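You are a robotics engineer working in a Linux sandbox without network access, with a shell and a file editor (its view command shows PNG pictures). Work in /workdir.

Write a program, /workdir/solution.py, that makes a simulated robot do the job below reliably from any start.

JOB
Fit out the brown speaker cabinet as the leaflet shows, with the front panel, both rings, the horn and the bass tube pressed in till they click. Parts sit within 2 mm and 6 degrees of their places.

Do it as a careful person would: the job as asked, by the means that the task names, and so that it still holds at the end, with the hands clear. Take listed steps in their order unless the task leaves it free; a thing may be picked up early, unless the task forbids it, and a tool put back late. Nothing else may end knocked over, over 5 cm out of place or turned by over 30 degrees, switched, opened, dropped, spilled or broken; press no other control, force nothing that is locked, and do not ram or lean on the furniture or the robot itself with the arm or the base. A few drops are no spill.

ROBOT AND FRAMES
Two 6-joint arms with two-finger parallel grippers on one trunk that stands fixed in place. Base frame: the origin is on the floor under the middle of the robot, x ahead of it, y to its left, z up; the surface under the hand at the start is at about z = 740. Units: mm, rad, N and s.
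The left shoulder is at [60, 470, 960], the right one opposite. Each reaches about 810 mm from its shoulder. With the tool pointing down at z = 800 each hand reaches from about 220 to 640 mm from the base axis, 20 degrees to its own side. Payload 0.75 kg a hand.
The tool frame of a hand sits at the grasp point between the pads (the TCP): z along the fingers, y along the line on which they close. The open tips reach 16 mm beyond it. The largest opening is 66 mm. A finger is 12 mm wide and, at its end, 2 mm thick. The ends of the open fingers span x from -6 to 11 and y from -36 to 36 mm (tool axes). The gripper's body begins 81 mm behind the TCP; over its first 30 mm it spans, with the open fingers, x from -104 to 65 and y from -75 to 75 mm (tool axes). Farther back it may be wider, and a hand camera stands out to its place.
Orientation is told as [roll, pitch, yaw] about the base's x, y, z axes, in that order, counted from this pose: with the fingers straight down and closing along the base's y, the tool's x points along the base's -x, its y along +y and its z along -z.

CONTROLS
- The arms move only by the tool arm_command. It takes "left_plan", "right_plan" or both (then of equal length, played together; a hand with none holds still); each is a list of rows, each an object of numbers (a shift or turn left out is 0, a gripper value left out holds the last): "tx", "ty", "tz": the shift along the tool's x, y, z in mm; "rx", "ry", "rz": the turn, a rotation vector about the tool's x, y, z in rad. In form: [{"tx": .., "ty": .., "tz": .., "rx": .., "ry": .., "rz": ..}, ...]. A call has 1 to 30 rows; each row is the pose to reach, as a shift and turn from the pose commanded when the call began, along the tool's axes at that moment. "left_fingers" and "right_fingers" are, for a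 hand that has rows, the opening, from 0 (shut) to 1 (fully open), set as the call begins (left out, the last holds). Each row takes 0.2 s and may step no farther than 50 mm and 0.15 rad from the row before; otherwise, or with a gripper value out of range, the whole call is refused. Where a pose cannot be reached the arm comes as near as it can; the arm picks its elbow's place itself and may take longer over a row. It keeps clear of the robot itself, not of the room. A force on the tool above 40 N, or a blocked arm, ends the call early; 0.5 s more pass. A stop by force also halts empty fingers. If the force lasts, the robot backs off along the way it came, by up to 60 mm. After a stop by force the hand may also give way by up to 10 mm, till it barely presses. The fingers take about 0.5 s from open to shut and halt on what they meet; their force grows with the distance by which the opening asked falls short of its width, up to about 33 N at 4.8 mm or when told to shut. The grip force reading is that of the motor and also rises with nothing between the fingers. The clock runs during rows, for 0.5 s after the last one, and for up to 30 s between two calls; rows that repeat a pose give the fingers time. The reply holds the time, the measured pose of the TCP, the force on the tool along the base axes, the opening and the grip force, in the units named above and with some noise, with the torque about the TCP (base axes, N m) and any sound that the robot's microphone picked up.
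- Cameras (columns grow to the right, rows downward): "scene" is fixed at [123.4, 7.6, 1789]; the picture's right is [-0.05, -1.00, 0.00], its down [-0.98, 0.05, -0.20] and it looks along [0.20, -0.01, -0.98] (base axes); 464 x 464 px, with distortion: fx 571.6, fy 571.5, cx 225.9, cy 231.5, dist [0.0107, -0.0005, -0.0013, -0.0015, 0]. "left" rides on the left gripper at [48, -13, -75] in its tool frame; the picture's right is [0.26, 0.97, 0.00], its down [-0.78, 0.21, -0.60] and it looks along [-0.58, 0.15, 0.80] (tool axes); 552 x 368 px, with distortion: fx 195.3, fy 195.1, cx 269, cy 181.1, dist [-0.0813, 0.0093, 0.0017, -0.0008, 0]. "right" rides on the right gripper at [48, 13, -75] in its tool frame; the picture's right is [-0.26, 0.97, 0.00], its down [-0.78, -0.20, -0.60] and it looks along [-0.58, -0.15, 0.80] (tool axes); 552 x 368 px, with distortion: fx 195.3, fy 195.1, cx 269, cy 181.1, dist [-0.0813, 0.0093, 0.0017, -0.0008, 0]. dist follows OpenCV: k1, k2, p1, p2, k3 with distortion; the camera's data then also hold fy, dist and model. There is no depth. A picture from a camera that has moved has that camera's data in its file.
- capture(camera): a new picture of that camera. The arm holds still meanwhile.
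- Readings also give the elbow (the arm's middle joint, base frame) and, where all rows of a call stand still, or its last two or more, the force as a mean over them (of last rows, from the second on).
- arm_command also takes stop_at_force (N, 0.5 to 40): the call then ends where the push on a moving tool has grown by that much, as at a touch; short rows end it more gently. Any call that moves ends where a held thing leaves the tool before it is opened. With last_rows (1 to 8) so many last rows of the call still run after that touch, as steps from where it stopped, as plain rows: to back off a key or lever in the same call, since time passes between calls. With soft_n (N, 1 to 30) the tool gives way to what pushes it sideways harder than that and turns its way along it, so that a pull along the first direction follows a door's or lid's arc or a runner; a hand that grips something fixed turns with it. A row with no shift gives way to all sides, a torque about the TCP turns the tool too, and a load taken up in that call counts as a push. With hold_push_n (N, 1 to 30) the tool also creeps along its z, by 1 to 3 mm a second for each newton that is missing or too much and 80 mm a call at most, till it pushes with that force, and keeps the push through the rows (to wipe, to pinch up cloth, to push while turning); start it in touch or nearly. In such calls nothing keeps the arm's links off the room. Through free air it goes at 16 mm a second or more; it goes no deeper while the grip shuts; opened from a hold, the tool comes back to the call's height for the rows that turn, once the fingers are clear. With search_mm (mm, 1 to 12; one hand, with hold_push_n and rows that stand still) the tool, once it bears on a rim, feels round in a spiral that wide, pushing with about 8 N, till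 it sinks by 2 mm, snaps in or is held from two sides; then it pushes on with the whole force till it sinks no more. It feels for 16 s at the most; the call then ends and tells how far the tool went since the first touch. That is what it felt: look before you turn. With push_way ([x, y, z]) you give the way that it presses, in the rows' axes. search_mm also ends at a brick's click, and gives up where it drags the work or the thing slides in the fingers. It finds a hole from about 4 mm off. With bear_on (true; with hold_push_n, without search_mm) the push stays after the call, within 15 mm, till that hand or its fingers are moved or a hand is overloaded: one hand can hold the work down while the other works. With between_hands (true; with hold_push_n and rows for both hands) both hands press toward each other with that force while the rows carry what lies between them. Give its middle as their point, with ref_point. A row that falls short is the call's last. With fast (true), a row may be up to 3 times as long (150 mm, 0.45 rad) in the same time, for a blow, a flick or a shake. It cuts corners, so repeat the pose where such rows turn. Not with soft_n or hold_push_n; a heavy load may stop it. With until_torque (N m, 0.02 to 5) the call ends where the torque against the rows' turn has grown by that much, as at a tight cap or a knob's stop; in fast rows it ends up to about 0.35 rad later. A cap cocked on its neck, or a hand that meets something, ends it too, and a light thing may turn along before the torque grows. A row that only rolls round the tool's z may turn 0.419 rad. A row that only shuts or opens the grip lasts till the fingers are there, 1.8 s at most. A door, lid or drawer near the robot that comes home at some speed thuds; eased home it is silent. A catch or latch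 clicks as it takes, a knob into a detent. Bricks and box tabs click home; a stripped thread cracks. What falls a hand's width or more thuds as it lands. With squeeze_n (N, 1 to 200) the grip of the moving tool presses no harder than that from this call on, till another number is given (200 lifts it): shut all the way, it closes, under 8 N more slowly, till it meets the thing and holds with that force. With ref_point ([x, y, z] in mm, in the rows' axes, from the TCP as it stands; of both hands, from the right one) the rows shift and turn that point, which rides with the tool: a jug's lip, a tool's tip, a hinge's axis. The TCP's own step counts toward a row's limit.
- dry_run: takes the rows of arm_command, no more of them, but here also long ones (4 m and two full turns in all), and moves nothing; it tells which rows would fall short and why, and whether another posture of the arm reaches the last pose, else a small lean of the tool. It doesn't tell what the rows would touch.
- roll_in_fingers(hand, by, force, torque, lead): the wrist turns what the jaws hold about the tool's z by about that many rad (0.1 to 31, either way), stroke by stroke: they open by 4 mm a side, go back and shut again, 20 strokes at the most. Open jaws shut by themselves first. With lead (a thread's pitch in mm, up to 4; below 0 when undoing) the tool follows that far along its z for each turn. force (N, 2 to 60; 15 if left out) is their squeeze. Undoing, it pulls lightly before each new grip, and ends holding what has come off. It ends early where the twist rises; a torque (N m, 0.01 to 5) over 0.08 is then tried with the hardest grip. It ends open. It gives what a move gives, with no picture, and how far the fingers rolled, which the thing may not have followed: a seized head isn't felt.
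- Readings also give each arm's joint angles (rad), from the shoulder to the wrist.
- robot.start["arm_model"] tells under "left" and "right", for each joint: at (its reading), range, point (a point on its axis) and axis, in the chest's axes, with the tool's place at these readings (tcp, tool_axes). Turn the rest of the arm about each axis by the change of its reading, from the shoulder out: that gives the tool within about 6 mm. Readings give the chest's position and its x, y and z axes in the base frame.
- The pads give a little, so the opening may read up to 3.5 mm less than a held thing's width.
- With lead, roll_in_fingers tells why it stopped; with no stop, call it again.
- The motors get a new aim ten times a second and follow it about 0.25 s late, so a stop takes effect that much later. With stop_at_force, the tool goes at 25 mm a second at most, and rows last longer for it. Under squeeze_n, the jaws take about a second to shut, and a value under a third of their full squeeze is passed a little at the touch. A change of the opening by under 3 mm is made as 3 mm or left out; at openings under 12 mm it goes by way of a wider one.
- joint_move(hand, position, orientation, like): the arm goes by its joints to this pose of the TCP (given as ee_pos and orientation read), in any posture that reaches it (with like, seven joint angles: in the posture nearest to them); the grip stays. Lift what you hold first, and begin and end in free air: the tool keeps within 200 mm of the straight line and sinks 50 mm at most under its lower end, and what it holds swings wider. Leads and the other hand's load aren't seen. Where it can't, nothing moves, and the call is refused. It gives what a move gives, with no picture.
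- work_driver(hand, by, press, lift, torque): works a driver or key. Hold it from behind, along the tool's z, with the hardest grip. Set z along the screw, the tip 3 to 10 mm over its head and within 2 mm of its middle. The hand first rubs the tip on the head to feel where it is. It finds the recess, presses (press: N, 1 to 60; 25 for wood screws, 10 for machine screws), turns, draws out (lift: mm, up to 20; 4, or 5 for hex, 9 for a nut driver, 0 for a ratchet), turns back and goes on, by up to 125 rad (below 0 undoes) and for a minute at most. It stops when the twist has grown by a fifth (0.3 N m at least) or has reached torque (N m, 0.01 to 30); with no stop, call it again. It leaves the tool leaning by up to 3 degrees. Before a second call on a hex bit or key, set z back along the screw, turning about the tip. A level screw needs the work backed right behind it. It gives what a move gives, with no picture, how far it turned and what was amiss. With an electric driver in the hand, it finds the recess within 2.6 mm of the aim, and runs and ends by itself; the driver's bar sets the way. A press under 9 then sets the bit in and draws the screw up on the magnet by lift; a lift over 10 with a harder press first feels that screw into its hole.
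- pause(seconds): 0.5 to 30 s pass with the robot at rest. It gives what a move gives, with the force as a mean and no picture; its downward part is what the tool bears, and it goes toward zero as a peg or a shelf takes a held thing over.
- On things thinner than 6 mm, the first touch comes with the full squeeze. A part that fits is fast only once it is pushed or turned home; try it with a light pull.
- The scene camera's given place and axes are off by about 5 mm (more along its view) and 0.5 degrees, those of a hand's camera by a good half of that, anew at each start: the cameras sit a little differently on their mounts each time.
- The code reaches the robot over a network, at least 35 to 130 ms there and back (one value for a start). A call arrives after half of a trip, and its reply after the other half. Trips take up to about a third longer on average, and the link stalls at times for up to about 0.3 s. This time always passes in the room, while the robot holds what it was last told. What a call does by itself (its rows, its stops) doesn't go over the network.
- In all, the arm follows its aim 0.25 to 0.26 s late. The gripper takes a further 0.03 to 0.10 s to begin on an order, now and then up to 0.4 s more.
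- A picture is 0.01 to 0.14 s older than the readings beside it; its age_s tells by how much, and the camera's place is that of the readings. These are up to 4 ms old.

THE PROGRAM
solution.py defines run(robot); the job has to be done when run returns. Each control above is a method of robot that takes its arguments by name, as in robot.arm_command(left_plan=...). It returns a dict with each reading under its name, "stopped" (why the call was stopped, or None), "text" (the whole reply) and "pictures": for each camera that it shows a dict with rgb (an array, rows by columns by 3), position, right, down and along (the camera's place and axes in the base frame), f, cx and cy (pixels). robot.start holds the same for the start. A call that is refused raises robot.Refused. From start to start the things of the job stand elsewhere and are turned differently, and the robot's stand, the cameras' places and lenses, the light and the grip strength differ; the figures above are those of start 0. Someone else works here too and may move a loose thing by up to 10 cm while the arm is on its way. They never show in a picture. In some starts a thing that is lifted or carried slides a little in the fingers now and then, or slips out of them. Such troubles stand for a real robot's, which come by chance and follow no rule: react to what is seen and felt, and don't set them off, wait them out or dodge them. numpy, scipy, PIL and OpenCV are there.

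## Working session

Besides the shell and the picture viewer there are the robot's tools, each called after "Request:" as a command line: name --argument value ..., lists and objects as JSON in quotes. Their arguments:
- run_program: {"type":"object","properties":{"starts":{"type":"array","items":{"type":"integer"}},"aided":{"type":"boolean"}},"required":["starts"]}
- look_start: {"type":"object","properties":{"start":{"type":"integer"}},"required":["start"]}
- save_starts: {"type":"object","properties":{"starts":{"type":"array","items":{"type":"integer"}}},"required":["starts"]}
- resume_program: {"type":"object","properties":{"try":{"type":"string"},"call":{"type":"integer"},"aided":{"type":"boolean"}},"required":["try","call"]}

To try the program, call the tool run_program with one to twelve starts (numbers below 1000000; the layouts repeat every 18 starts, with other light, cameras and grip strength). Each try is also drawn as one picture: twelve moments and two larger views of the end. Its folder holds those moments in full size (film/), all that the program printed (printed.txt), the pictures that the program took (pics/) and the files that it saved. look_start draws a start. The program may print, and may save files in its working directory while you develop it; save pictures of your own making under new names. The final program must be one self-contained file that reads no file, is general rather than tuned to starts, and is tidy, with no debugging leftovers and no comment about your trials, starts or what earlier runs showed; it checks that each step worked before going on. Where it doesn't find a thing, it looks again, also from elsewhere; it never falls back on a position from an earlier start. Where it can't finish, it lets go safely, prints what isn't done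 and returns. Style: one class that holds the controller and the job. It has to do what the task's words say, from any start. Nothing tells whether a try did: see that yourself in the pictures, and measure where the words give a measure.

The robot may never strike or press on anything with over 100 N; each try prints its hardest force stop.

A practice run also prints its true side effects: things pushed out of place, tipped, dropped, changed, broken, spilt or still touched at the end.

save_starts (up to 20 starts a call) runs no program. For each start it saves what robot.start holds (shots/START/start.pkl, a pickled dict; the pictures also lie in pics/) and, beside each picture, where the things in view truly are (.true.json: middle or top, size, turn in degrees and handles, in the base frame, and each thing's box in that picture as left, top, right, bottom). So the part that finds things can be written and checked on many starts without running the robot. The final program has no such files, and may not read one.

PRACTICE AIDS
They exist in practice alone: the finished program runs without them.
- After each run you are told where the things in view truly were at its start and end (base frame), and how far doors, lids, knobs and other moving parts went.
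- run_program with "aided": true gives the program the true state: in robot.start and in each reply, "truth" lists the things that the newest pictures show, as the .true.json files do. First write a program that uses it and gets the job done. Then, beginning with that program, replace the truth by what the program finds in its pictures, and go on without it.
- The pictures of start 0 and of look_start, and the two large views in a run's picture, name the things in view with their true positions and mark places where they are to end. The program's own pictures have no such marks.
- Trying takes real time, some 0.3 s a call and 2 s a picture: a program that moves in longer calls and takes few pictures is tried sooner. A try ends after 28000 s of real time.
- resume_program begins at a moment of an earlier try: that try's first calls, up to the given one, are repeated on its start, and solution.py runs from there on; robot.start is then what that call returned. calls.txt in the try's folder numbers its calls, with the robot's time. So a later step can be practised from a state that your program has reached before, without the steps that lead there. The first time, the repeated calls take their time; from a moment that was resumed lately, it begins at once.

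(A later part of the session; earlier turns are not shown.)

```bash
cd /workdir; cat > dev/log.sh <<'E'
#!/bin/sh
# condensed log: log.sh run [from] [to]
awk -v a=${2:-0} -v b=${3:-99999} '/^Traceback/{exit} {if ($1+0>0) n=$1+0; if (n>=a && n<=b) print}' /workdir/runs/$1/printed.txt | sed -E 's/ +/ /g; s/ F \[/ F[/; s/ real [0-9]+ cpu [0-9]+//; s/^ ?([0-9]+) [0-9]+s/\1/; s/-0\.0/0/g; s/ 0\.0/ 0/g; s/\[0\.0/[0/g; s/([0-9])\.0([] ,])/\1\2/g' | cut -c1-170
E
sh dev/log.sh 036_start39 | grep -v seek | head -75
```

```text
22 calibrated right [426.2 -12 740] [564.8 26.8 740]
50 calibrated left [426.2 -12 740] [564.8 26.8 740]
59 edge 241.81983571950803
59 STATE 0 brace
59 plan brace 2 left w6 tilt 6 drop 0 seat (0s)
59 plan brace 12.5 left w58 tilt 6 drop 0 relay [273.8 -4] (5s)
74 lower left -1.3 calls 6 miss [-0.4 -0.5 1.3][0.1 0.1 0.1] F[-0.6 0.1 1.6]
75 shut w5.2 30.0
77 load SLID q0.66 q0.87 [-0.5 -0.1 2.2][1.4 0 0.3] w5.2 T[485 230 791] y-82 t1 z[768, 815]
79 load q0.85 q0.86 [-0.1 0 -0.2][-0.2 -0.3 0.5] w5.2 T[361 -8 861] y-91 t1 z[837, 884]
84 load SLID q0.78 q0.85 [-0.4 0.4 2.6][-0.1 0.1 0.2] w5.2 T[360 -6 840] y-90 t1 z[816, 863]
86 lined up 6 [0.8 -0.4 1.9][0.1 -0.3 0.3] F[0.3 -0.3 0.5]
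104 lower left -0.4 calls 18 miss [-0.5 0.3 0.4][0.1 -0.1 0.3] F[-0.1 -0.2 2.8]
107 sight cabinet q0.79 n620 [-0.6 1.4 -0.3][0 0 -0.3] T[426 -8 771] y-92 t0 z[740, 802]
107 seated q0.77 n70 q0.98 [0.4 0.7 0.3][-0.8 0.3 0.1] T[361 -6 771] y-91 t0 z[748, 795]
107 STATE 1 brace
107 plan brace 13.4 left w58 tilt 6 drop 0 relay [273.8 -2.3] (4s)
111 sight brace q0.90 n136 [-0.9 -0.6 -0.6][0.1 -0.1 0.4] T[532 236 768] y-82 t0 z[745, 792]
122 lower left -0.7 calls 5 miss [-1.4 0.4 0.7][-0.1 0.3 0] F[0.1 0 0.9]
123 shut w57.4 30.0
125 load q0.81 q0.86 [0 0.4 0][0.4 0.4 0.3] w57.4 T[532 235 794] y-82 t0 z[771, 818]
129 load q0.86 q0.89 [0.1 0.1 -0.7][0.6 -0.4 0.2] w57.4 T[275 0 810] y90 t1 z[786, 834]
140 lower left 0.7 calls 6 miss [0 0.2 -0.7][0.2 -0.1 0] F[1.2 1.3 10.3]
143 sight brace q0.95 n169 [-0.4 0.5 -1.6][0.2 -0.1 -0.1] T[274 0 763] y90 t0 z[740, 787]
143 STATE again
143 plan brace 2.8 right w6 tilt 12 drop 0 seat (0s)
160 lower left 0.5 calls 4 miss [-0.2 0.5 -0.5][-0.4 0.1 0] F[-1.2 -0.8 1.2]
161 shut w4.9 30.0
163 load q0.86 q0.88 [-1 0 -0.5][0.1 0.2 0.1] w4.9 T[274 -2 783] y89 t0 z[759, 806]
165 load q0.84 q0.88 [-0.9 -0.2 0.5][0.2 0.3 0.3] w4.9 T[461 -9 857] y88 t0 z[834, 881]
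167 load q0.84 q0.91 [-0.9 -0.2 0.4][0.3 0.4 0.2] w4.9 T[460 -12 837] y88 t0 z[813, 861]
172 lined up 6 [0.3 0.6 1.1][-0.1 0.2 0] F[-4.8 -4.4 0.5]
192 lower left -0.9 calls 20 miss [-0.9 -1 0.9][0.1 0.3 -0.2] F[-1.8 0.4 1.1]
195 seated q0.89 n74 q0.95 [0.1 -0.3 -0.1][0 -0.2 -0.3] T[463 -9 771] y88 t0 z[748, 795]
195 STATE 2 foam
195 plan foam 14.8 left w38 tilt 24 drop 11 seat (1s)
203 sight foam FAIL q0.05 n82 [0 0 0][0 0 0] T[350 280 758] y-99 t0 z[740, 776]
Trying again: the foam wasn't where it had been seen.
203 STATE again
203 plan foam 14.8 left w38 tilt 24 drop 11 seat (1s)
207 sight foam q0.92 n124 [-1.1 -1 -0.1][-0.7 0.2 0.1] T[350 280 758] y-99 t0 z[740, 776]
216 lower left 0.1 calls 4 miss [1.2 -0.4 -0.1][0.1 0 0.3] F[-0.5 0 1.6]
217 shut w31.9 9.0
219 load SLID q0.65 q0.77 [0.2 -0.6 -1.8][0.8 3.1 -0.4] w30.1 T[350 278 783] y-100 t0 z[765, 801]
222 load q0.64 q0.65 [-0.1 -0.1 0.1][0.5 -0.5 -0.3] w30.1 T[500 -8 845] y-91 t2 z[826, 863]
234 load SLID q0.66 q0.74 [-3.1 -0.2 1.2][0.2 -7.1 0.5] w30.1 T[499 -11 785] y-92 t2 z[766, 804]
241 load SLID q0.59 q0.75 [2.1 0 -3.4][-3.6 18 -4.1] w30.1 T[497 -6 782] y-91 t5 z[762, 802]
248 lower left 8 calls 7 miss [-3.8 -0.6 -8][0 -0.2 -0.2] F[1.7 1.6 9.9]
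250 sight cabinet FAIL q0.37 n98 [0 0 0][0 0 0] T[432 -4 771] y-90 t0 z[740, 802]
250 load SLID q0.58 q0.98 [3.2 0.6 -0.2][-2.5 5.9 -1.7] w29.5 T[497 -8 780] y-96 t5 z[759, 800]
253 lower left 9.8 calls 3 miss [4.7 5.1 -9.8][0.6 -0.7 0.8] F[-9 2.8 13.4]
259 sight cabinet FAIL q0.31 n73 [0 0 0][0 0 0] T[436 -2 771] y-92 t0 z[740, 802]
259 load SLID q0.25 q0.96 [3.3 -0.2 3.6][0.5 6.2 0] w29.3 T[499 -8 780] y-98 t1 z[761, 798]
262 lower left 8.8 calls 3 miss [1.5 3.1 -8.8][0 1.4 -0.5] F[2.6 -4.5 8.5]
263 lined up 40 [3.2 -3.7 -7.1][-0.7 -0.6 0.2] F[-5.5 -0.9 5.8]
266 lower left 8.2 calls 3 miss [1.2 8.5 -8.2][0.5 0.4 0.5] F[-0.5 -3.7 13.3]
Trying again: the foam catches on its way in.
270 plan foam 12.6 left w38 tilt 24 drop 11 seat (1s)
272 sight cabinet q0.70 n629 [11.3 14 0.5][0.1 0.4 2.9] T[439 6 771] y-89 t0 z[740, 802]
272 load SLID q0.12 q0.53 [6.8 0.5 0.5][3.4 1.4 1.7] w29.3 T[501 1 838] y-98 t2 z[819, 857]
285 sight cabinet FAIL q0.30 n84 [0 0 0][0 0 0] T[441 13 771] y-86 t0 z[740, 802]
285 load q0.07 q0.19 [-0.7 0.4 -2.4][-1.1 -0.1 -1.5] w29.3 T[512 18 788] y-92 t18 z[763, 813]
Trying again: the foam isn't seen in the fingers.
287 plan foam 12.2 left w38 tilt 24 drop 11 seat (1s)
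289 sight cabinet q0.80 n474 [2.1 6.4 -0.2][-0.1 0 2.5] T[441 13 771] y-86 t0 z[740, 802]
289 load SLID q0.12 q0.45 [-0.6 0.8 -9.9][2.4 3.7 2.8] w29.3 T[513 21 851] y-91 t18 z[827, 876]
303 lower left 3.9 calls 13 miss [-2.3 2.3 -3.9][0.3 0.4 0.2] F[-3.8 3.9 8.2]
304 sight cabinet q0.66 n49 [0.9 0.3 -0.9][0 -0.2 0.1] T[441 13 771] y-86 t0 z[740, 802]
304 load SLID q0.29 q0.57 [-0.5 0.1 -0.2][0.1 2.3 0.9] w29.3 T[514 18 785] y-86 t14 z[762, 809]
307 lower left 15.3 calls 3 miss [-2.5 2.8 -15.3][0.7 0.8 -0.4] F[4.8 -4.2 10.2]
311 lower left 6.3 calls 3 miss [-1 1.7 -6.3][1.1 0.4 0.6] F[-6.6 4.8 12.5]
312 sight cabinet q0.68 n42 [-0.3 2.2 0.7][-0.1 0 2] T[441 16 771] y-85 t0 z[740, 802]
312 load SLID q0.44 q0.52 [-0.1 0 0][0.7 0.5 -1] w28.3 T[513 20 786] y-86 t12 z[763, 809]
315 lower left 14.1 calls 3 miss [-0.8 0.2 -14.1][0.8 0.3 -0.9] F[-5.8 7.2 19.6]
315 lined up 25 [-0.8 0.2 -14.1][0.8 0.3 -0.9] F[-5.8 7.2 19.6]
```

```bash
cd /workdir/dev; R=55 python3 show.py 036_start39 219 222 234 036_start48 300 312 318
```

```text
drawn
```

View /workdir/tmp/a.png

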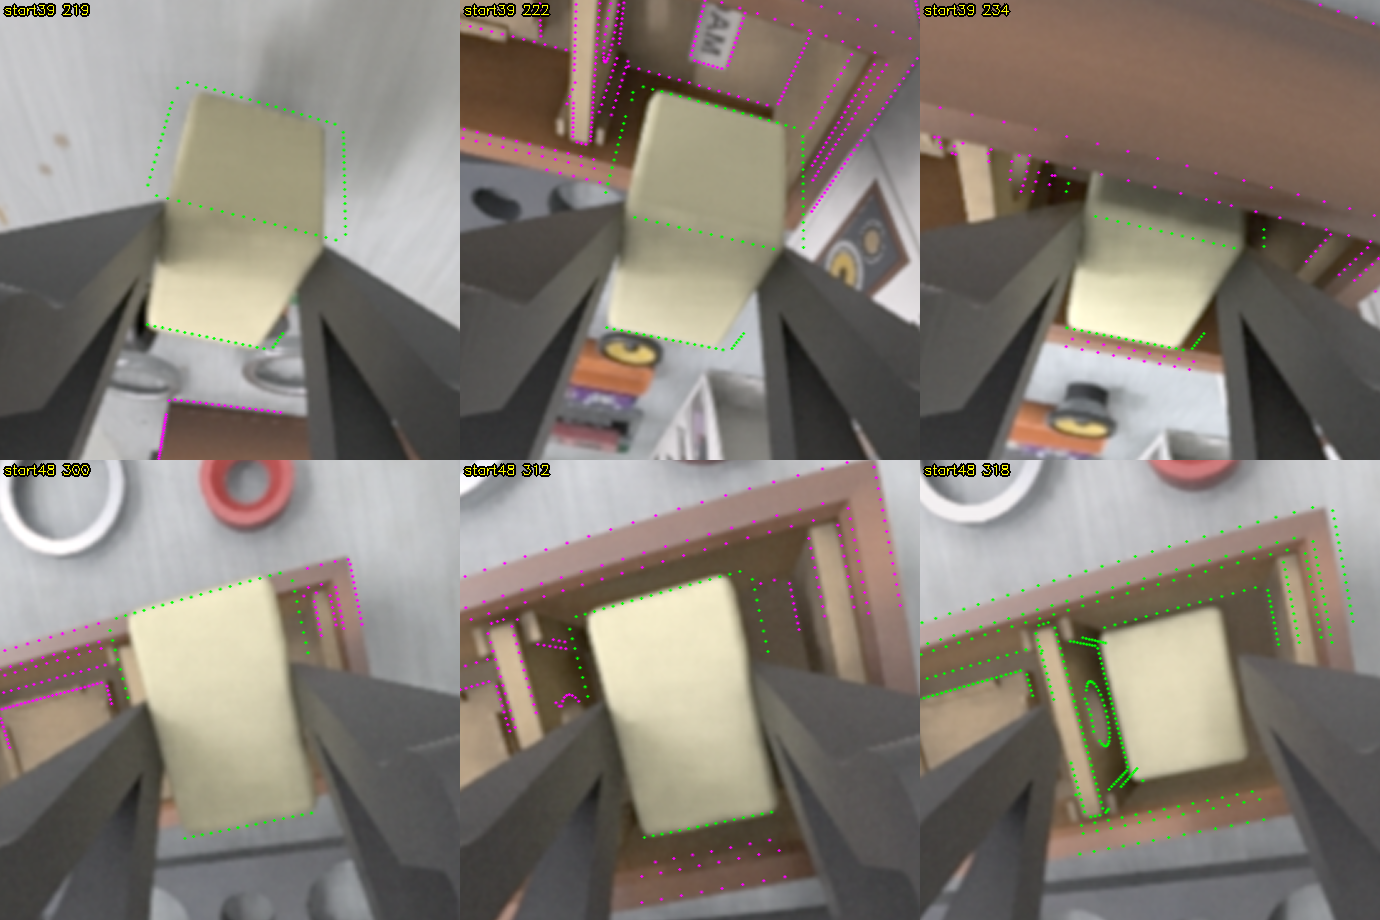

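```bash
cd /workdir; sh dev/log.sh 036_start48 0 300 | grep -v "seek\|load q" | head -60; echo; sh dev/log.sh 036_start40 | grep -v "load q\|seek\|shut\|STATE" | head -150
```

```text
23 calibrated right [485 -104.2 740] [662.4 -70.2 740]
55 calibrated left [485 -104.2 740] [662.4 -70.2 740]
62 edge 345.0682173943996
62 STATE 0 brace
62 plan brace 7.7 left w6 tilt 34 drop 0 seat (0s)
62 plan brace 8.7 left w6 tilt 34 drop 0 seat (0s)
65 sight brace q0.73 n128 [-0.2 0.8 1.1][-0.1 0.5 0.4] T[547 88 768] y-87 t0 z[745, 792]
67 sight brace q0.80 n152 [0.8 -2.4 -1.8][0.1 -0.3 -0.6] T[547 88 768] y-87 t0 z[745, 792]
75 lower left -4.4 calls 3 miss [2.2 -1.3 4.4][-0.2 0.1 -0.2] F[-5.1 2.5 1.2]
76 shut w5.2 33.4
78 load SLID q0.59 q0.82 [-0.8 1.2 -2][-1 3.2 0.5] w5.2 T[545 87 788] y-87 t2 z[764, 811]
95 load SLID q0.73 q0.85 [0.3 -0.3 0.8][0.3 -1.7 -0.1] w5.2 T[414 -108 837] y-88 t4 z[811, 862]
111 sight cabinet q0.81 n715 [0.5 -0.3 1.9][-0.2 -0.1 0] T[481 -107 771] y-89 t0 z[740, 802]
111 load SLID q0.80 q0.89 [-1.4 -0.2 0.9][0.6 -1.4 -0.1] w5.2 T[414 -108 835] y-89 t1 z[811, 859]
114 lined up 33 [-0.5 0.7 -21][0.2 0.3 0] F[5.6 -7 -1.3]
122 lower left 64.3 calls 8 miss [-1.1 1.2 -64.3][1 0.6 -0.2] F[2.3 -2.5 0.1]
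Trying again: the brace catches on its way in.
123 plan brace 5.3 left w6 tilt 34 drop 0 seat (0s)
125 sight cabinet q0.80 n720 [-0.6 0.3 -2.1][0.1 0.1 0] T[481 -107 771] y-89 t0 z[740, 802]
133 lined up 7 [-0.3 0.2 2.8][0.2 0.2 -0.3] F[1 -1.9 0.3]
145 lower left -0.5 calls 12 miss [-0.8 0.2 0.5][0.8 0.2 -0.2] F[-4.5 5.9 3.7]
148 sight cabinet q0.85 n552 [-0.2 1.9 -0.4][0.1 0 0.3] T[481 -106 771] y-88 t0 z[740, 802]
148 seated q0.83 n72 q0.95 [0.3 2.2 0.1][-0.8 -0.3 -0.1] T[415 -107 771] y-88 t0 z[748, 795]
148 push
164 lower left 0.9 calls 5 miss [-0.8 0.9 -0.9][-0.1 0 0] F[0.3 -1.4 11.3]
167 press False [-0.8 -0.4 0.7][0.1 0.4 0.1] [1.4 1.5 12.8]z809.8 [0.2 0 16.8]z809.7 [-2 -2.6 0]z810.4
170 seated q0.86 n94 q0.89 [-0.1 0 -0.1][0.3 0.2 0.1] T[415 -107 771] y-88 t0 z[748, 795]
170 STATE 1 brace
170 plan brace 13.6 left w6 tilt 34 drop 0 relay [369.1 60] (3s)
185 lower left -2.7 calls 5 miss [0.9 0.3 2.7][-0.1 0.1 0] F[-6.5 2.3 0.8]
186 shut w5.2 32.8
188 load SLID q0.87 q0.98 [-0.6 -0.1 1.3][1.1 0.4 0.5] w5.2 T[595 92 793] y-87 t1 z[769, 816]
200 lower left 0.3 calls 3 miss [-1 1 -0.3][-0.1 -0.2 -0.2] F[-1.1 0.8 1.9]
203 sight brace q0.97 n60 [0.9 -1.1 -0.1][0 0.1 0.1] T[367 56 763] y-105 t0 z[740, 787]
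203 STATE again
203 plan brace 2.8 right w6 tilt 12 drop 0 seat (0s)
218 lower left -1.3 calls 3 miss [-0.7 1.2 1.3][0.2 -0.2 0.1] F[-0.6 -2.3 1.4]
219 shut w5.2 32.6
221 load SLID q0.61 q0.84 [0 -0.6 -0.2][0.6 -0.7 -0.1] w5.2 T[368 55 787] y-105 t1 z[764, 811]
228 load SLID q0.79 q0.89 [0.3 0.4 0.6][-0.6 1.5 -0.3] w5.2 T[516 -105 830] y-89 t1 z[806, 854]
229 lined up 5 [0.3 -0.1 3.2][0.3 -0.6 -0.1] F[2.7 1 0.5]
243 lower left 0.5 calls 14 miss [-0.9 -1 -0.5][-0.4 0.2 -0.1] F[2.5 0.5 1.6]
246 seated q0.85 n60 q0.95 [0.1 -0.6 1.2][1.4 0 -0.2] T[517 -105 771] y-89 t0 z[748, 795]
246 STATE 2 foam
246 plan foam 21.4 left w48 tilt 6 drop 0 relay [465.1 60] (1s)
260 lower left -0.6 calls 2 miss [0.8 -0.8 0.6][0.2 0 0.2] F[-1.7 1.4 1.1]
261 shut w41.5 5.4
273 lower left 0.1 calls 3 miss [-0.6 -0.6 -0.1][-0.2 0.3 0] F[-4.8 3.9 5.7]
276 STATE again
276 plan foam 14.2 right w38 tilt 24 drop 11 seat (1s)
292 lower left -1.3 calls 3 miss [0.6 0.4 1.3][0.1 -0.1 0.1] F[-1.8 -2.1 1.6]
293 shut w31.9 5.6

22 calibrated right [409.8 -145.8 740] [570.2 -122.1 740]
53 calibrated left [409.8 -145.8 740] [570.2 -122.1 740]
62 edge 245.9676003414957
62 plan brace 6.1 right w6 tilt 29 drop 0 seat (0s)
62 plan brace 13.1 left w58 tilt 12 drop 0 relay [270 -44] (3s)
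71 sight brace q0.78 n124 [0.2 1.4 -0.4][0 -0.1 0.2] T[477 61 768] y-99 t0 z[745, 792]
76 lower left -1.6 calls 3 miss [-0.1 0.9 1.6][-0.1 0.1 0] F[-3.5 -4 2.7]
82 load SLID q0.62 q0.76 [2.9 -0.2 4.3][-0.1 0.6 0.1] w4.7 T[343 -143 856] y-93 t1 z[832, 881]
108 lined up 25 [0.3 0.2 0.8][-0.6 0.3 0.2] F[0 0 1.5]
124 lower left -0.6 calls 16 miss [0 -0.2 0.6][-0.1 0 -0.3] F[0.7 -2.2 4.7]
127 seated q0.90 n71 q0.97 [-0.1 -1.3 -0.2][0.1 0.1 0.5] T[342 -140 771] y-92 t0 z[748, 795]
127 plan brace 13.2 left w58 tilt 18 drop 0 relay [374 12] (3s)
133 sight brace q0.97 n149 [-0.9 0.6 1.1][0 -0.1 -0.3] T[524 54 768] y-99 t0 z[745, 792]
140 lower left -2.7 calls 2 miss [2.3 -0.9 2.7][-0.4 -0.6 0.1] F[-3.4 3.3 0.7]
154 lower left 2.1 calls 5 miss [-0.2 0.9 -2.1][0.5 -0.1 0.3] F[-4.4 2.4 8.9]
157 plan brace 2.1 right w6 tilt 6 drop 0 seat (0s)
172 lower left -2.2 calls 4 miss [0.6 1.3 2.2][0.3 -0.1 0.1] F[-2.9 -4.3 0.7]
175 load SLID q0.57 q0.93 [-0.5 -1 -1.2][1.1 1.4 -0.1] w5.1 T[371 14 785] y-166 t1 z[762, 809]
178 load SLID q0.50 q0.89 [-0.3 0.6 4.4][-1.3 -1.2 0.1] w5.1 T[444 -144 856] y-93 t1 z[832, 880]
185 lined up 6 [-0.1 0.1 -0.1][0.1 0.3 0.1] F[1.3 0.2 1]
200 lower left 0.6 calls 15 miss [-0.9 -0.2 -0.6][0.1 0.2 -0.2] F[-0.7 0.5 2.1]
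203 seated q0.87 n70 q0.98 [0.5 2.9 -0.6][-2.4 0.7 -0.4] T[443 -144 771] y-92 t0 z[748, 795]
203 push
216 lower left 2.7 calls 4 miss [-0.6 -0.4 -2.7][-0.2 0.3 -0.4] F[-1.4 0 14]
219 press False [-0.4 -0.5 0.4][-0.4 -0.1 0.1] [0.8 -0.7 14.1]z811.2 [0.6 0.7 17.9]z811.1 [1 0.3 0]z811.6
222 seated q0.89 n91 q0.90 [0.1 0.5 0][-0.1 -0.1 -0.1] T[443 -144 771] y-93 t0 z[748, 795]
222 plan foam 14.4 left w38 tilt 0 drop 0 relay [366 12] (1s)
238 lower left 0.2 calls 3 miss [-0.1 -0.3 -0.2][0 0 0.2] F[-1.6 0.9 0.2]
241 load SLID q0.43 q0.55 [0.6 -0.2 0.8][-0.7 1.5 -0.3] w29.2 T[538 154 784] y-144 t1 z[765, 802]
243 load SLID q0.47 q0.54 [0.2 -0.6 -2][0.7 -1.5 -0.4] w29.2 T[363 15 803] y-120 t1 z[784, 821]
255 lower left 0.9 calls 6 miss [-0.9 1.8 -0.9][0.3 0.5 0.1] F[-0.5 1.8 5.7]
258 plan foam 7.6 right w38 tilt 0 drop 4 seat (1s)
265 sight foam q0.97 n118 [0.2 -0.6 -1.4][0.1 0.1 0.2] T[364 13 758] y-121 t0 z[740, 776]
273 lower left -1.8 calls 3 miss [0.9 0.7 1.8][0.2 0 -0.3] F[-2.8 -5 0.6]
297 lined up 18 [0.3 0.9 1.7][0.2 0 0.1] F[-1.7 -0.4 1.5]
297 lower left -1.7 calls 0 miss [0.3 0.9 1.7][0.2 0 0.1] F[-1.7 -0.4 1.5]
300 seated q0.94 n85 q0.97 [-0.1 -0.9 0.1][0 0 0.2] T[480 -147 766] y-92 t0 z[748, 784]
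300 plan board 2 right w23 tilt 0 drop 0 seat (1s)
313 lower left -2.3 calls 3 miss [-0.1 2 2.3][0 -0.3 0.1] F[-1.9 -3.9 0.8]
332 lined up 13 [-0.1 0.2 -0.3][-0.2 0 0.1] F[0.8 0.3 1]
334 lower left 0.4 calls 2 miss [0.4 0.2 -0.4][-0.1 -0.2 -0.1] F[0.4 -1.9 0.5]
337 seated q0.82 n119 q0.82 [0 -0.3 -0.2][-0.8 0 0] T[393 -143 769] y-93 t0 z[758, 780]
337 plan panel 1.8 right w59 tilt 0 drop 0 seat (0s)
350 lower left -0.4 calls 3 miss [-0.6 -0.6 0.4][-0.1 0.8 0] F[0 0 0.9]
384 lined up 28 [-0.2 0.6 0.2][-0.1 -0.3 0] F[-3.5 -3.3 0.1]
389 lower left 1.7 calls 5 miss [-1.4 -1.3 -1.7][-0.6 0 -0.1] F[-2.1 0.4 13.4]
[392] heard: snap
393 press True [-0.4 -0.3 -0.8][-0.1 -0.1 0.1] [-1.1 -0.9 10.7]z820.5 [0.5 0.9 17.2]z820.3 [1.3 1.5 23.3]z819.3 [-1.8 -0.5 0.4]z819.5
396 seated q0.88 n279 q0.88 [0.7 -0.1 0.4][0 0 0.1] T[409 -142 804] y-92 t0 z[796, 812]
396 plan tweeter 3.4 right w32 tilt 0 drop 2 seat (1s)
409 lower left 0.2 calls 4 miss [-0.1 0 -0.2][0.2 0.1 0] F[-0.2 -0.6 1.4]
419 load SLID q0.49 q0.63 [0.7 -0.1 1.2][-0.1 1.2 0] w30 T[423 -144 830] y142 t0 z[819, 842]
444 lined up 29 [0.6 0.3 0.5][0 0.4 0.2] F[-3.1 -3.3 0.3]
448 lower left 7.9 calls 4 miss [-3.1 -2.6 -7.9][0.3 -0.3 -0.2] F[-7 -5.3 8]
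Trying again: the tweeter catches on its way in.
449 plan tweeter 2.5 right w32 tilt 0 drop 2 seat (0s)
451 sight cabinet q0.91 n253 [2.1 2 -0.2][0 0 0.4] T[412 -140 771] y-92 t0 z[740, 802]
458 lined up 6 [0.3 0 -0.1][-0.3 0 -0.2] F[-0.5 -1.6 0.7]
463 lower left 0.5 calls 5 miss [-0.2 -0.3 -0.5][-0.2 0 -0.1] F[1.4 0.1 1.3]
466 seated q0.83 n71 q0.85 [0.6 0.4 0.6][0 -0.1 0] T[425 -140 812] y143 t0 z[800, 823]
466 plan woofer 3.3 right w52 tilt 0 drop 2 seat (1s)
466 plan woofer 3.4 right w52 tilt 0 drop 2 seat (1s)
479 lower left -0.7 calls 3 miss [-0.2 0.2 0.7][0.1 -0.1 0] F[1.6 -0.2 1.2]
496 lined up 11 [0.1 0.8 -0.3][0.2 0.1 0.1] F[0.3 -0.4 0.7]
499 lower left 0.3 calls 3 miss [-0.2 -0.1 -0.3][0.1 0.1 0] F[0.6 0.6 1.3]
502 sight cabinet q0.84 n394 [-0.8 1 -0.7][0.2 0 -0.1] T[411 -139 771] y-92 t0 z[740, 802]
502 seated q0.86 n143 q0.88 [0.4 -0.1 0.5][-0.2 0.4 0] T[374 -138 804] y78 t0 z[788, 819]
502 plan woofer 3.5 right w52 tilt 0 drop 2 seat (1s)
506 sight woofer q0.99 n144 [0.1 0.8 1][-0.1 0 0] T[519 -353 756] y-142 t0 z[740, 771]
519 lower left -1.4 calls 6 miss [0.1 0.2 1.4][-0.1 -0.3 -0.1] F[0.7 -0.1 0.3]
539 lined up 12 [0.9 0.2 1.6][0 -0.2 0.1] F[-1.9 -1.2 0.1]
544 lower left 0.9 calls 5 miss [-0.8 -0.8 -0.9][-0.3 0.1 0] F[-2.1 -0.4 8.6]
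547 sight cabinet q0.75 n263 [-1.7 -0.1 -0.3][-0.2 0.3 0.2] T[411 -139 771] y-92 t0 z[740, 802]
547 seated q0.81 n143 q0.83 [1.9 0.2 0.5][-0.1 0.3 0] T[476 -141 804] y18 t0 z[788, 819]
547 push
550 sight cabinet q0.81 n265 [1.8 0.1 -0.1][0.2 -0.4 -0.1] T[411 -139 771] y-92 t0 z[740, 802]
558 lower left 2.2 calls 4 miss [0 0 -2.2][0.1 0.2 0] F[-2.9 -2.8 11.3]
561 press False [0.7 0.7 1.5][-0.1 0.1 0] [-2 -1.7 9.1]z834.9 [-1.3 -2.7 17.1]z834.7 [-3.3 -2.7 -0.7]z836.2
564 seated q0.83 n143 q0.84 [0.7 0.6 0.4][-0.2 0.1 0] T[476 -141 804] y17 t0 z[788, 819]
564 plan horn 4.1 right w39 tilt 12 drop 0 seat (0s)
573 lower left -2.6 calls 2 miss [1.5 2.6 2.6][0.6 -0.5 0.2] F[-3.8 -4.4 3]
586 lined up 6 [0.2 0.1 0.9][-0.1 0.2 -0.2] F[-0.3 -0.3 0.6]
591 lower left 1 calls 5 miss [-0.3 -0.6 -1][-0.2 0.4 -0.3] F[-1.4 -1.2 7.6]
[594] heard: snap
595 press True [-0.5 -0.5 -1.1][0 0.2 0.1] [0.9 0 11.1]z829.1 [1.1 1.5 17.2]z828.9 [-1.6 -0.8 21.3]z828 [0.8 1.5 1.4]z828.2
598 seated q0.90 n128 q0.85 [0.4 -0.1 0.3][0.1 -0.1 0] T[424 -140 819] y-71 t0 z[812, 826]
598 plan ring 2 right w59 tilt 0 drop 0 seat (0s)
598 plan ring 2.3 right w59 tilt 0 drop 0 seat (0s)
603 sight ring q0.78 n168 [0.1 0.2 1.2][0.1 -0.1 0] T[322 -45 745] y-94 t0 z[740, 750]
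610 lower left 0.6 calls 3 miss [0.7 0.4 -0.6][0.2 0.1 -0.1] F[0.3 -0.9 0.9]
623 lined up 6 [-0.2 0 0.4][0.1 0.1 0.1] F[-0.9 0 1.9]
628 lower left 1 calls 5 miss [-1.3 -0.5 -1][-0.1 0.4 0.2] F[-1.2 -2.8 9.8]
[632] heard: snap
633 press True [-0.4 -0.8 -1.3][-0.3 0 0] [0.8 -0.1 13.3]z831.6 [-0.1 0.9 17.8]z831.5 [1.3 0.7 20.1]z831.4 [1.6 0.7 24]z830 [-1.5 -0.5 -2.8]z830.3
636 seated q0.60 n146 q0.55 [0.5 -0.1 0.4][-0.3 -0.5 0] T[373 -138 817] y-170 t0 z[812, 822]
636 plan ring 2.5 right w59 tilt 0 drop 0 seat (0s)
650 lower left -1.4 calls 4 miss [-0.3 0.2 1.4][-0.5 0.3 -0.1] F[-1.3 -0.2 3.1]
653 load SLID q0.50 q0.60 [0.6 -0.2 -1.2][0.2 -0.2 0] w57.3 T[422 -34 769] y65 t0 z[764, 774]
681 lined up 24 [-0.1 -0.1 4.2][0.3 -0.7 0] F[1.1 0.1 0.4]
685 lower left 1.7 calls 4 miss [-1.3 -0.5 -1.7][-0.1 0.1 -0.1] F[0.9 -0.4 12.7]
[688] heard: snap
689 press True [-0.6 -0.4 -0.9][-0.1 -0.2 0.1] [-0.8 0.7 12.3]z829 [-1.4 -1 17.1]z828.9 [-0.8 -0.2 21.6]z827.9 [-1 0.5 2.3]z828.1
692 seated q0.64 n145 q0.84 [0.3 0.1 0.5][0.3 -0.1 0] T[475 -142 817] y-14 t0 z[812, 822]
692 plan tube 12.2 left w32 tilt 42 drop 5 seat (5s)
699 sight tube q0.78 n152 [-0.3 -1.5 -0.6][-0.1 -0.2 -0.8] T[395 80 754] y-109 t84 z[736, 771]
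707 lower left -0.5 calls 4 miss [-0.1 -0.4 0.5][0.1 -0.2 0.1] F[-2.1 1.7 1.1]
714 sight cabinet q0.57 n735 [-0.7 0 1.3][0.1 0.5 0.3] T[411 -139 771] y-92 t0 z[740, 802]
Trying again: the tube isn't seen in the fingers.
714 plan tube 8.6 left w32 tilt 42 drop 5 seat (1s)
Trying again: the tube isn't seen in the fingers.
716 plan tube 8.6 left w32 tilt 42 drop 5 seat (1s)
Trying again: the tube isn't seen in the fingers.
718 plan tube 8.7 left w32 tilt 42 drop 5 seat (1s)
Trying again: the tube isn't seen in the fingers.
720 plan tube 8.7 left w32 tilt 42 drop 5 seat (1s)
Trying again: the tube isn't seen in the fingers.
722 plan tube 8.7 left w32 tilt 42 drop 5 seat (1s)
```

```bash
cd /workdir; ls; wc -l src/*; cat dev/build.sh; cat dev/cfg.py; cat dev/harness.py
```

```text
dev
pics
runs
shots
solution.py
src
start0
tmp
  326 src/10_geometry.py
   36 src/15_hand.py
  153 src/20_things.py
   64 src/25_grasps.py
  273 src/30_vision.py
   73 src/35_calibration.py
  191 src/40_motion.py
  198 src/50_sight.py
  104 src/60_plan.py
  161 src/70_handling.py
   75 src/80_job.py
 1654 total
#!/bin/sh
cd /workdir; cat src/[0-9]*.py > dev/job.py
"""cfg.py until [run:call ...] [exp.py]"""
import sys,json
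c={'until':int(sys.argv[1]),'state':{a.split(':')[0].split('start')[1]:'/workdir/runs/%s/state_%s.pkl'%tuple(a.split(':')) for a in sys.argv[2:] if ':' in a}}
for a in sys.argv[2:]:
    if a.endswith('.py'): c['exp']='/workdir/'+a
json.dump(c,open('/workdir/tmp/cfg.json','w'))
"""Development wrapper: logs, saves state for resume, saves annotated views."""
import os,sys,pickle,time,traceback,json
from dbg import *
import job
CFG=json.load(open('/workdir/tmp/cfg.json'))
KEY={'brown speaker cabinet':'cabinet','green crossover board':'board','foam block':'foam','cabinet brace':'brace','woofer':'woofer','tweeter':'tweeter','grey front panel':'panel','silver trim ring':'ring','red tweeter horn':'horn','black bass tube':'tube','brace stand':'stand'}
def f1(v): return '['+' '.join('%.1f'%x for x in v)+']'
def st(v): return f1(v[:3])+f1(np.array(v[3:])/DEGREE)
class Dev(SpeakerFitter):
    base=0; npic=0; depth=0
    def n(s): return s.base+len(s.robot.calls)
    def say(s,*a): print(f"{s.n():4d} {s.reply['clock']:5.0f}s",*a,flush=True)
    def save(s,tag):
        d={k:v for k,v in vars(s).items() if k not in('robot','base')}; d['reply']={k:v for k,v in d['reply'].items() if k!='pictures'}
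        pickle.dump(d,open(f'state_{s.n()}.pkl','wb')); s.say('STATE',tag,'real %.0f cpu %.0f'%(time.time()-T0,time.process_time()))
    def snapshot(s,arm):
        r=s.robot.capture(camera=arm.hand); v=make_view(r['pictures'][arm.hand],np.eye(4)); v.n=s.n(); s.truth=v.truth=r.get('truth'); s.npic+=1
        np.save(f'v{v.n}.npy',r['pictures'][arm.hand]['rgb']); return v
    def look(s,arm):
        v=super().look(arm)
        pickle.dump(dict(hand=arm.hand,camera=v.camera,lens=v.lens,dist=v.distortion,tool=s.tool(arm),opening=arm.opening,joints=arm.joints,
            things=[(t.name,t.pose) for t in s.things],load=arm.load and arm.load.name,seated=getattr(s,'done',0),truth=v.truth),open(f'v{v.n}.pkl','wb')); return v
    def tru(s,view,item):
        if not getattr(view,'truth',None) or item.pose is None: return ''
        T=view.truth['things'] if isinstance(view.truth,dict) else view.truth
        c=[t for t in T if KEY.get(t['name'])==item.name]
        if not c: return ''
        t=min(c,key=lambda t:norm(np.subtract(t['centre'],item.pose[:3,3]))); return f"T{f1(t['centre'])} y{t['yaw']} t{t['tilt']} z{t['foot_top_z']}"
    def sight(s,view,item,slack):
        b=item.pose; ok=super().sight(view,item,slack); f=LAST[0]
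        if not ok or norm((item.pose-b)[:3,3])>(4 if s.depth else 1.2): s.say('  sight',item.name,'' if ok else 'FAIL',f and 'q%.2f n%d'%(f.quality,f.count),st(step_between(b,item.pose)),s.tru(view,item))
        return ok
    def review(s,*a):
        s.depth+=1
        try: super().review(*a)
        finally: s.depth-=1
    def sight_load(s,arm,view):
        b=arm.taken; t=s.tool(arm)
        try: super().sight_load(arm,view)
        finally: s.say('  load','SLID' if arm.taken is not b else '',LAST[1] and 'q%.2f'%LAST[1].quality,LAST[0] and 'q%.2f '%LAST[0].quality+st(step_between(b,inv(t)@LAST[0].pose)),'w%.1f'%arm.opening,s.tru(view,arm.load))
    def seek(s,item,views,*a):
        ok=super().seek(item,views,*a); s.say('  seek',item.name,len(views),ok and f1([*item.pose[:2,3],heading(item.pose@inv(item.rest))/DEGREE])); return ok
    def calibrate(s,arm):
        r=super().calibrate(arm); s.say('calibrated',arm.hand,f1(s.cabinet.pose[:3,3]),f1(s.leaflet.pose[:3,3])); return r
    def plan(s,part,seat):
        t=time.process_time(); p=super().plan(part,seat)
        s.say('plan',part.name,'%.1f'%p.cost,*([p.take.arm.hand,'w%.0f'%p.take.grasp.width,'tilt %.0f'%(np.arccos(-(p.put.pose@p.put.grasp.tool)[2,2].clip(-1,1))/DEGREE),'drop',p.put.drop,'seat' if p.rest is None else 'relay '+f1(p.spot[:2,3])] if p.cost<np.inf else []),'(%.0fs)'%(time.process_time()-t)); return p
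    def lower(s,arm,goal,point,free=False):
        n=s.n(); r=super().lower(arm,goal,point,free)
        if not free or r>1: s.say('  lower left %.1f'%r,'calls',s.n()-n,'miss',st(s.miss(arm,goal,point)),'F',f1(s.reply[arm.hand+'_ft_force']))
        return r
    def line_up(s,arm,seat,h):
        n=s.n(); super().line_up(arm,seat,h); s.say('  lined up',s.n()-n,st(s.miss(arm,*s.over(arm,seat,h))),'F',f1(s.reply[arm.hand+'_ft_force']))
    def press(s,arm,point,most):
        b=s.tool(arm)@frame(point); n=len(s.robot.calls); c=s.clicks; super().press(arm,point,most); r=s.clicks>c
        s.say('  press',r,st(step_between(b,s.tool(arm)@frame(point))),' '.join(f1(c[2][arm.hand+'_ft_force'])+'z%.1f'%c[2][arm.hand+'_ee_pos'][2] for c in s.robot.calls[n:])); return r
    def set_fingers(s,arm,opening,*a):
        super().set_fingers(arm,opening,*a)
        if not opening: s.say('  shut w%.1f'%arm.opening,s.reply[arm.hand+'_gripper_force'])
    def sight_seated(s,arm,part,seat):
        o=None
        try: o=super().sight_seated(arm,part,seat); return o
        finally: s.say('  seated',LAST[1] and 'q%.2f n%d'%(LAST[1].quality,LAST[1].count),LAST[0] and 'q%.2f'%LAST[0].quality,o is not None and st(o),s.tru(s,part))
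    def push(s,part): s.say('  push'); return super().push(part)
    def carry_once(s,*a):
        if getattr(s,'again',0)==s.done+1 and not any(x.load for x in s.arms): s.save('again')
        s.again=s.done+1; return super().carry_once(*a)
    def work(s):
        if not hasattr(s,'done'): s.survey(); s.done=0; s.say('edge',s.edge)
        while s.done<min(len(STEPS),CFG.get('until',99)):
            s.save(f'{s.done} {STEPS[s.done][0]}'); s.fit_part(*STEPS[s.done]); s.done+=1
        s.save('end')
        for arm in sorted(s.arms,key=lambda a:a.parked): s.withdraw(arm)
LAST=[None,None]; _find=job.find
def find_(*a,**k): LAST[:]=_find(*a,**k),LAST[0]; return LAST[0]
job.find=find_
def run(robot):
    global T0; T0=time.time(); spy=Spy(robot)
    if isinstance(CFG.get('state'),dict): CFG['state']=CFG['state'].get(os.getcwd().split('start')[-1].split('_')[0])
    if CFG.get('state'):
        d=Dev.__new__(Dev); vars(d).update(pickle.load(open(CFG['state'],'rb'))); d.robot=spy; d.base=int(CFG['state'].split('_')[-1][:-4])
    else: d=Dev(spy)
    for t in d.things:
        if t is not d.cabinet: t.form=FORMS[t.name]
        if not hasattr(t,'lost'): t.lost=False; t.tries=0
    for a in d.arms:
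        if not hasattr(a,'ways'): a.ways=np.zeros(6); a.sag[0]=0; a.friction_doubt=[np.diag(z)**2 for z in zip(JOINT_SAG,JOINT_PLAY/3)]
    spy.base=d.base
    try: d.work()
    except Exception: traceback.print_exc(file=sys.stdout)
    pickle.dump(spy.calls,open('calls.pkl','wb')); d.say('pictures',d.npic,'real %.0f cpu %.0f'%(time.time()-T0,time.process_time()))
if CFG.get('exp'): exec(open(CFG['exp']).read())
```

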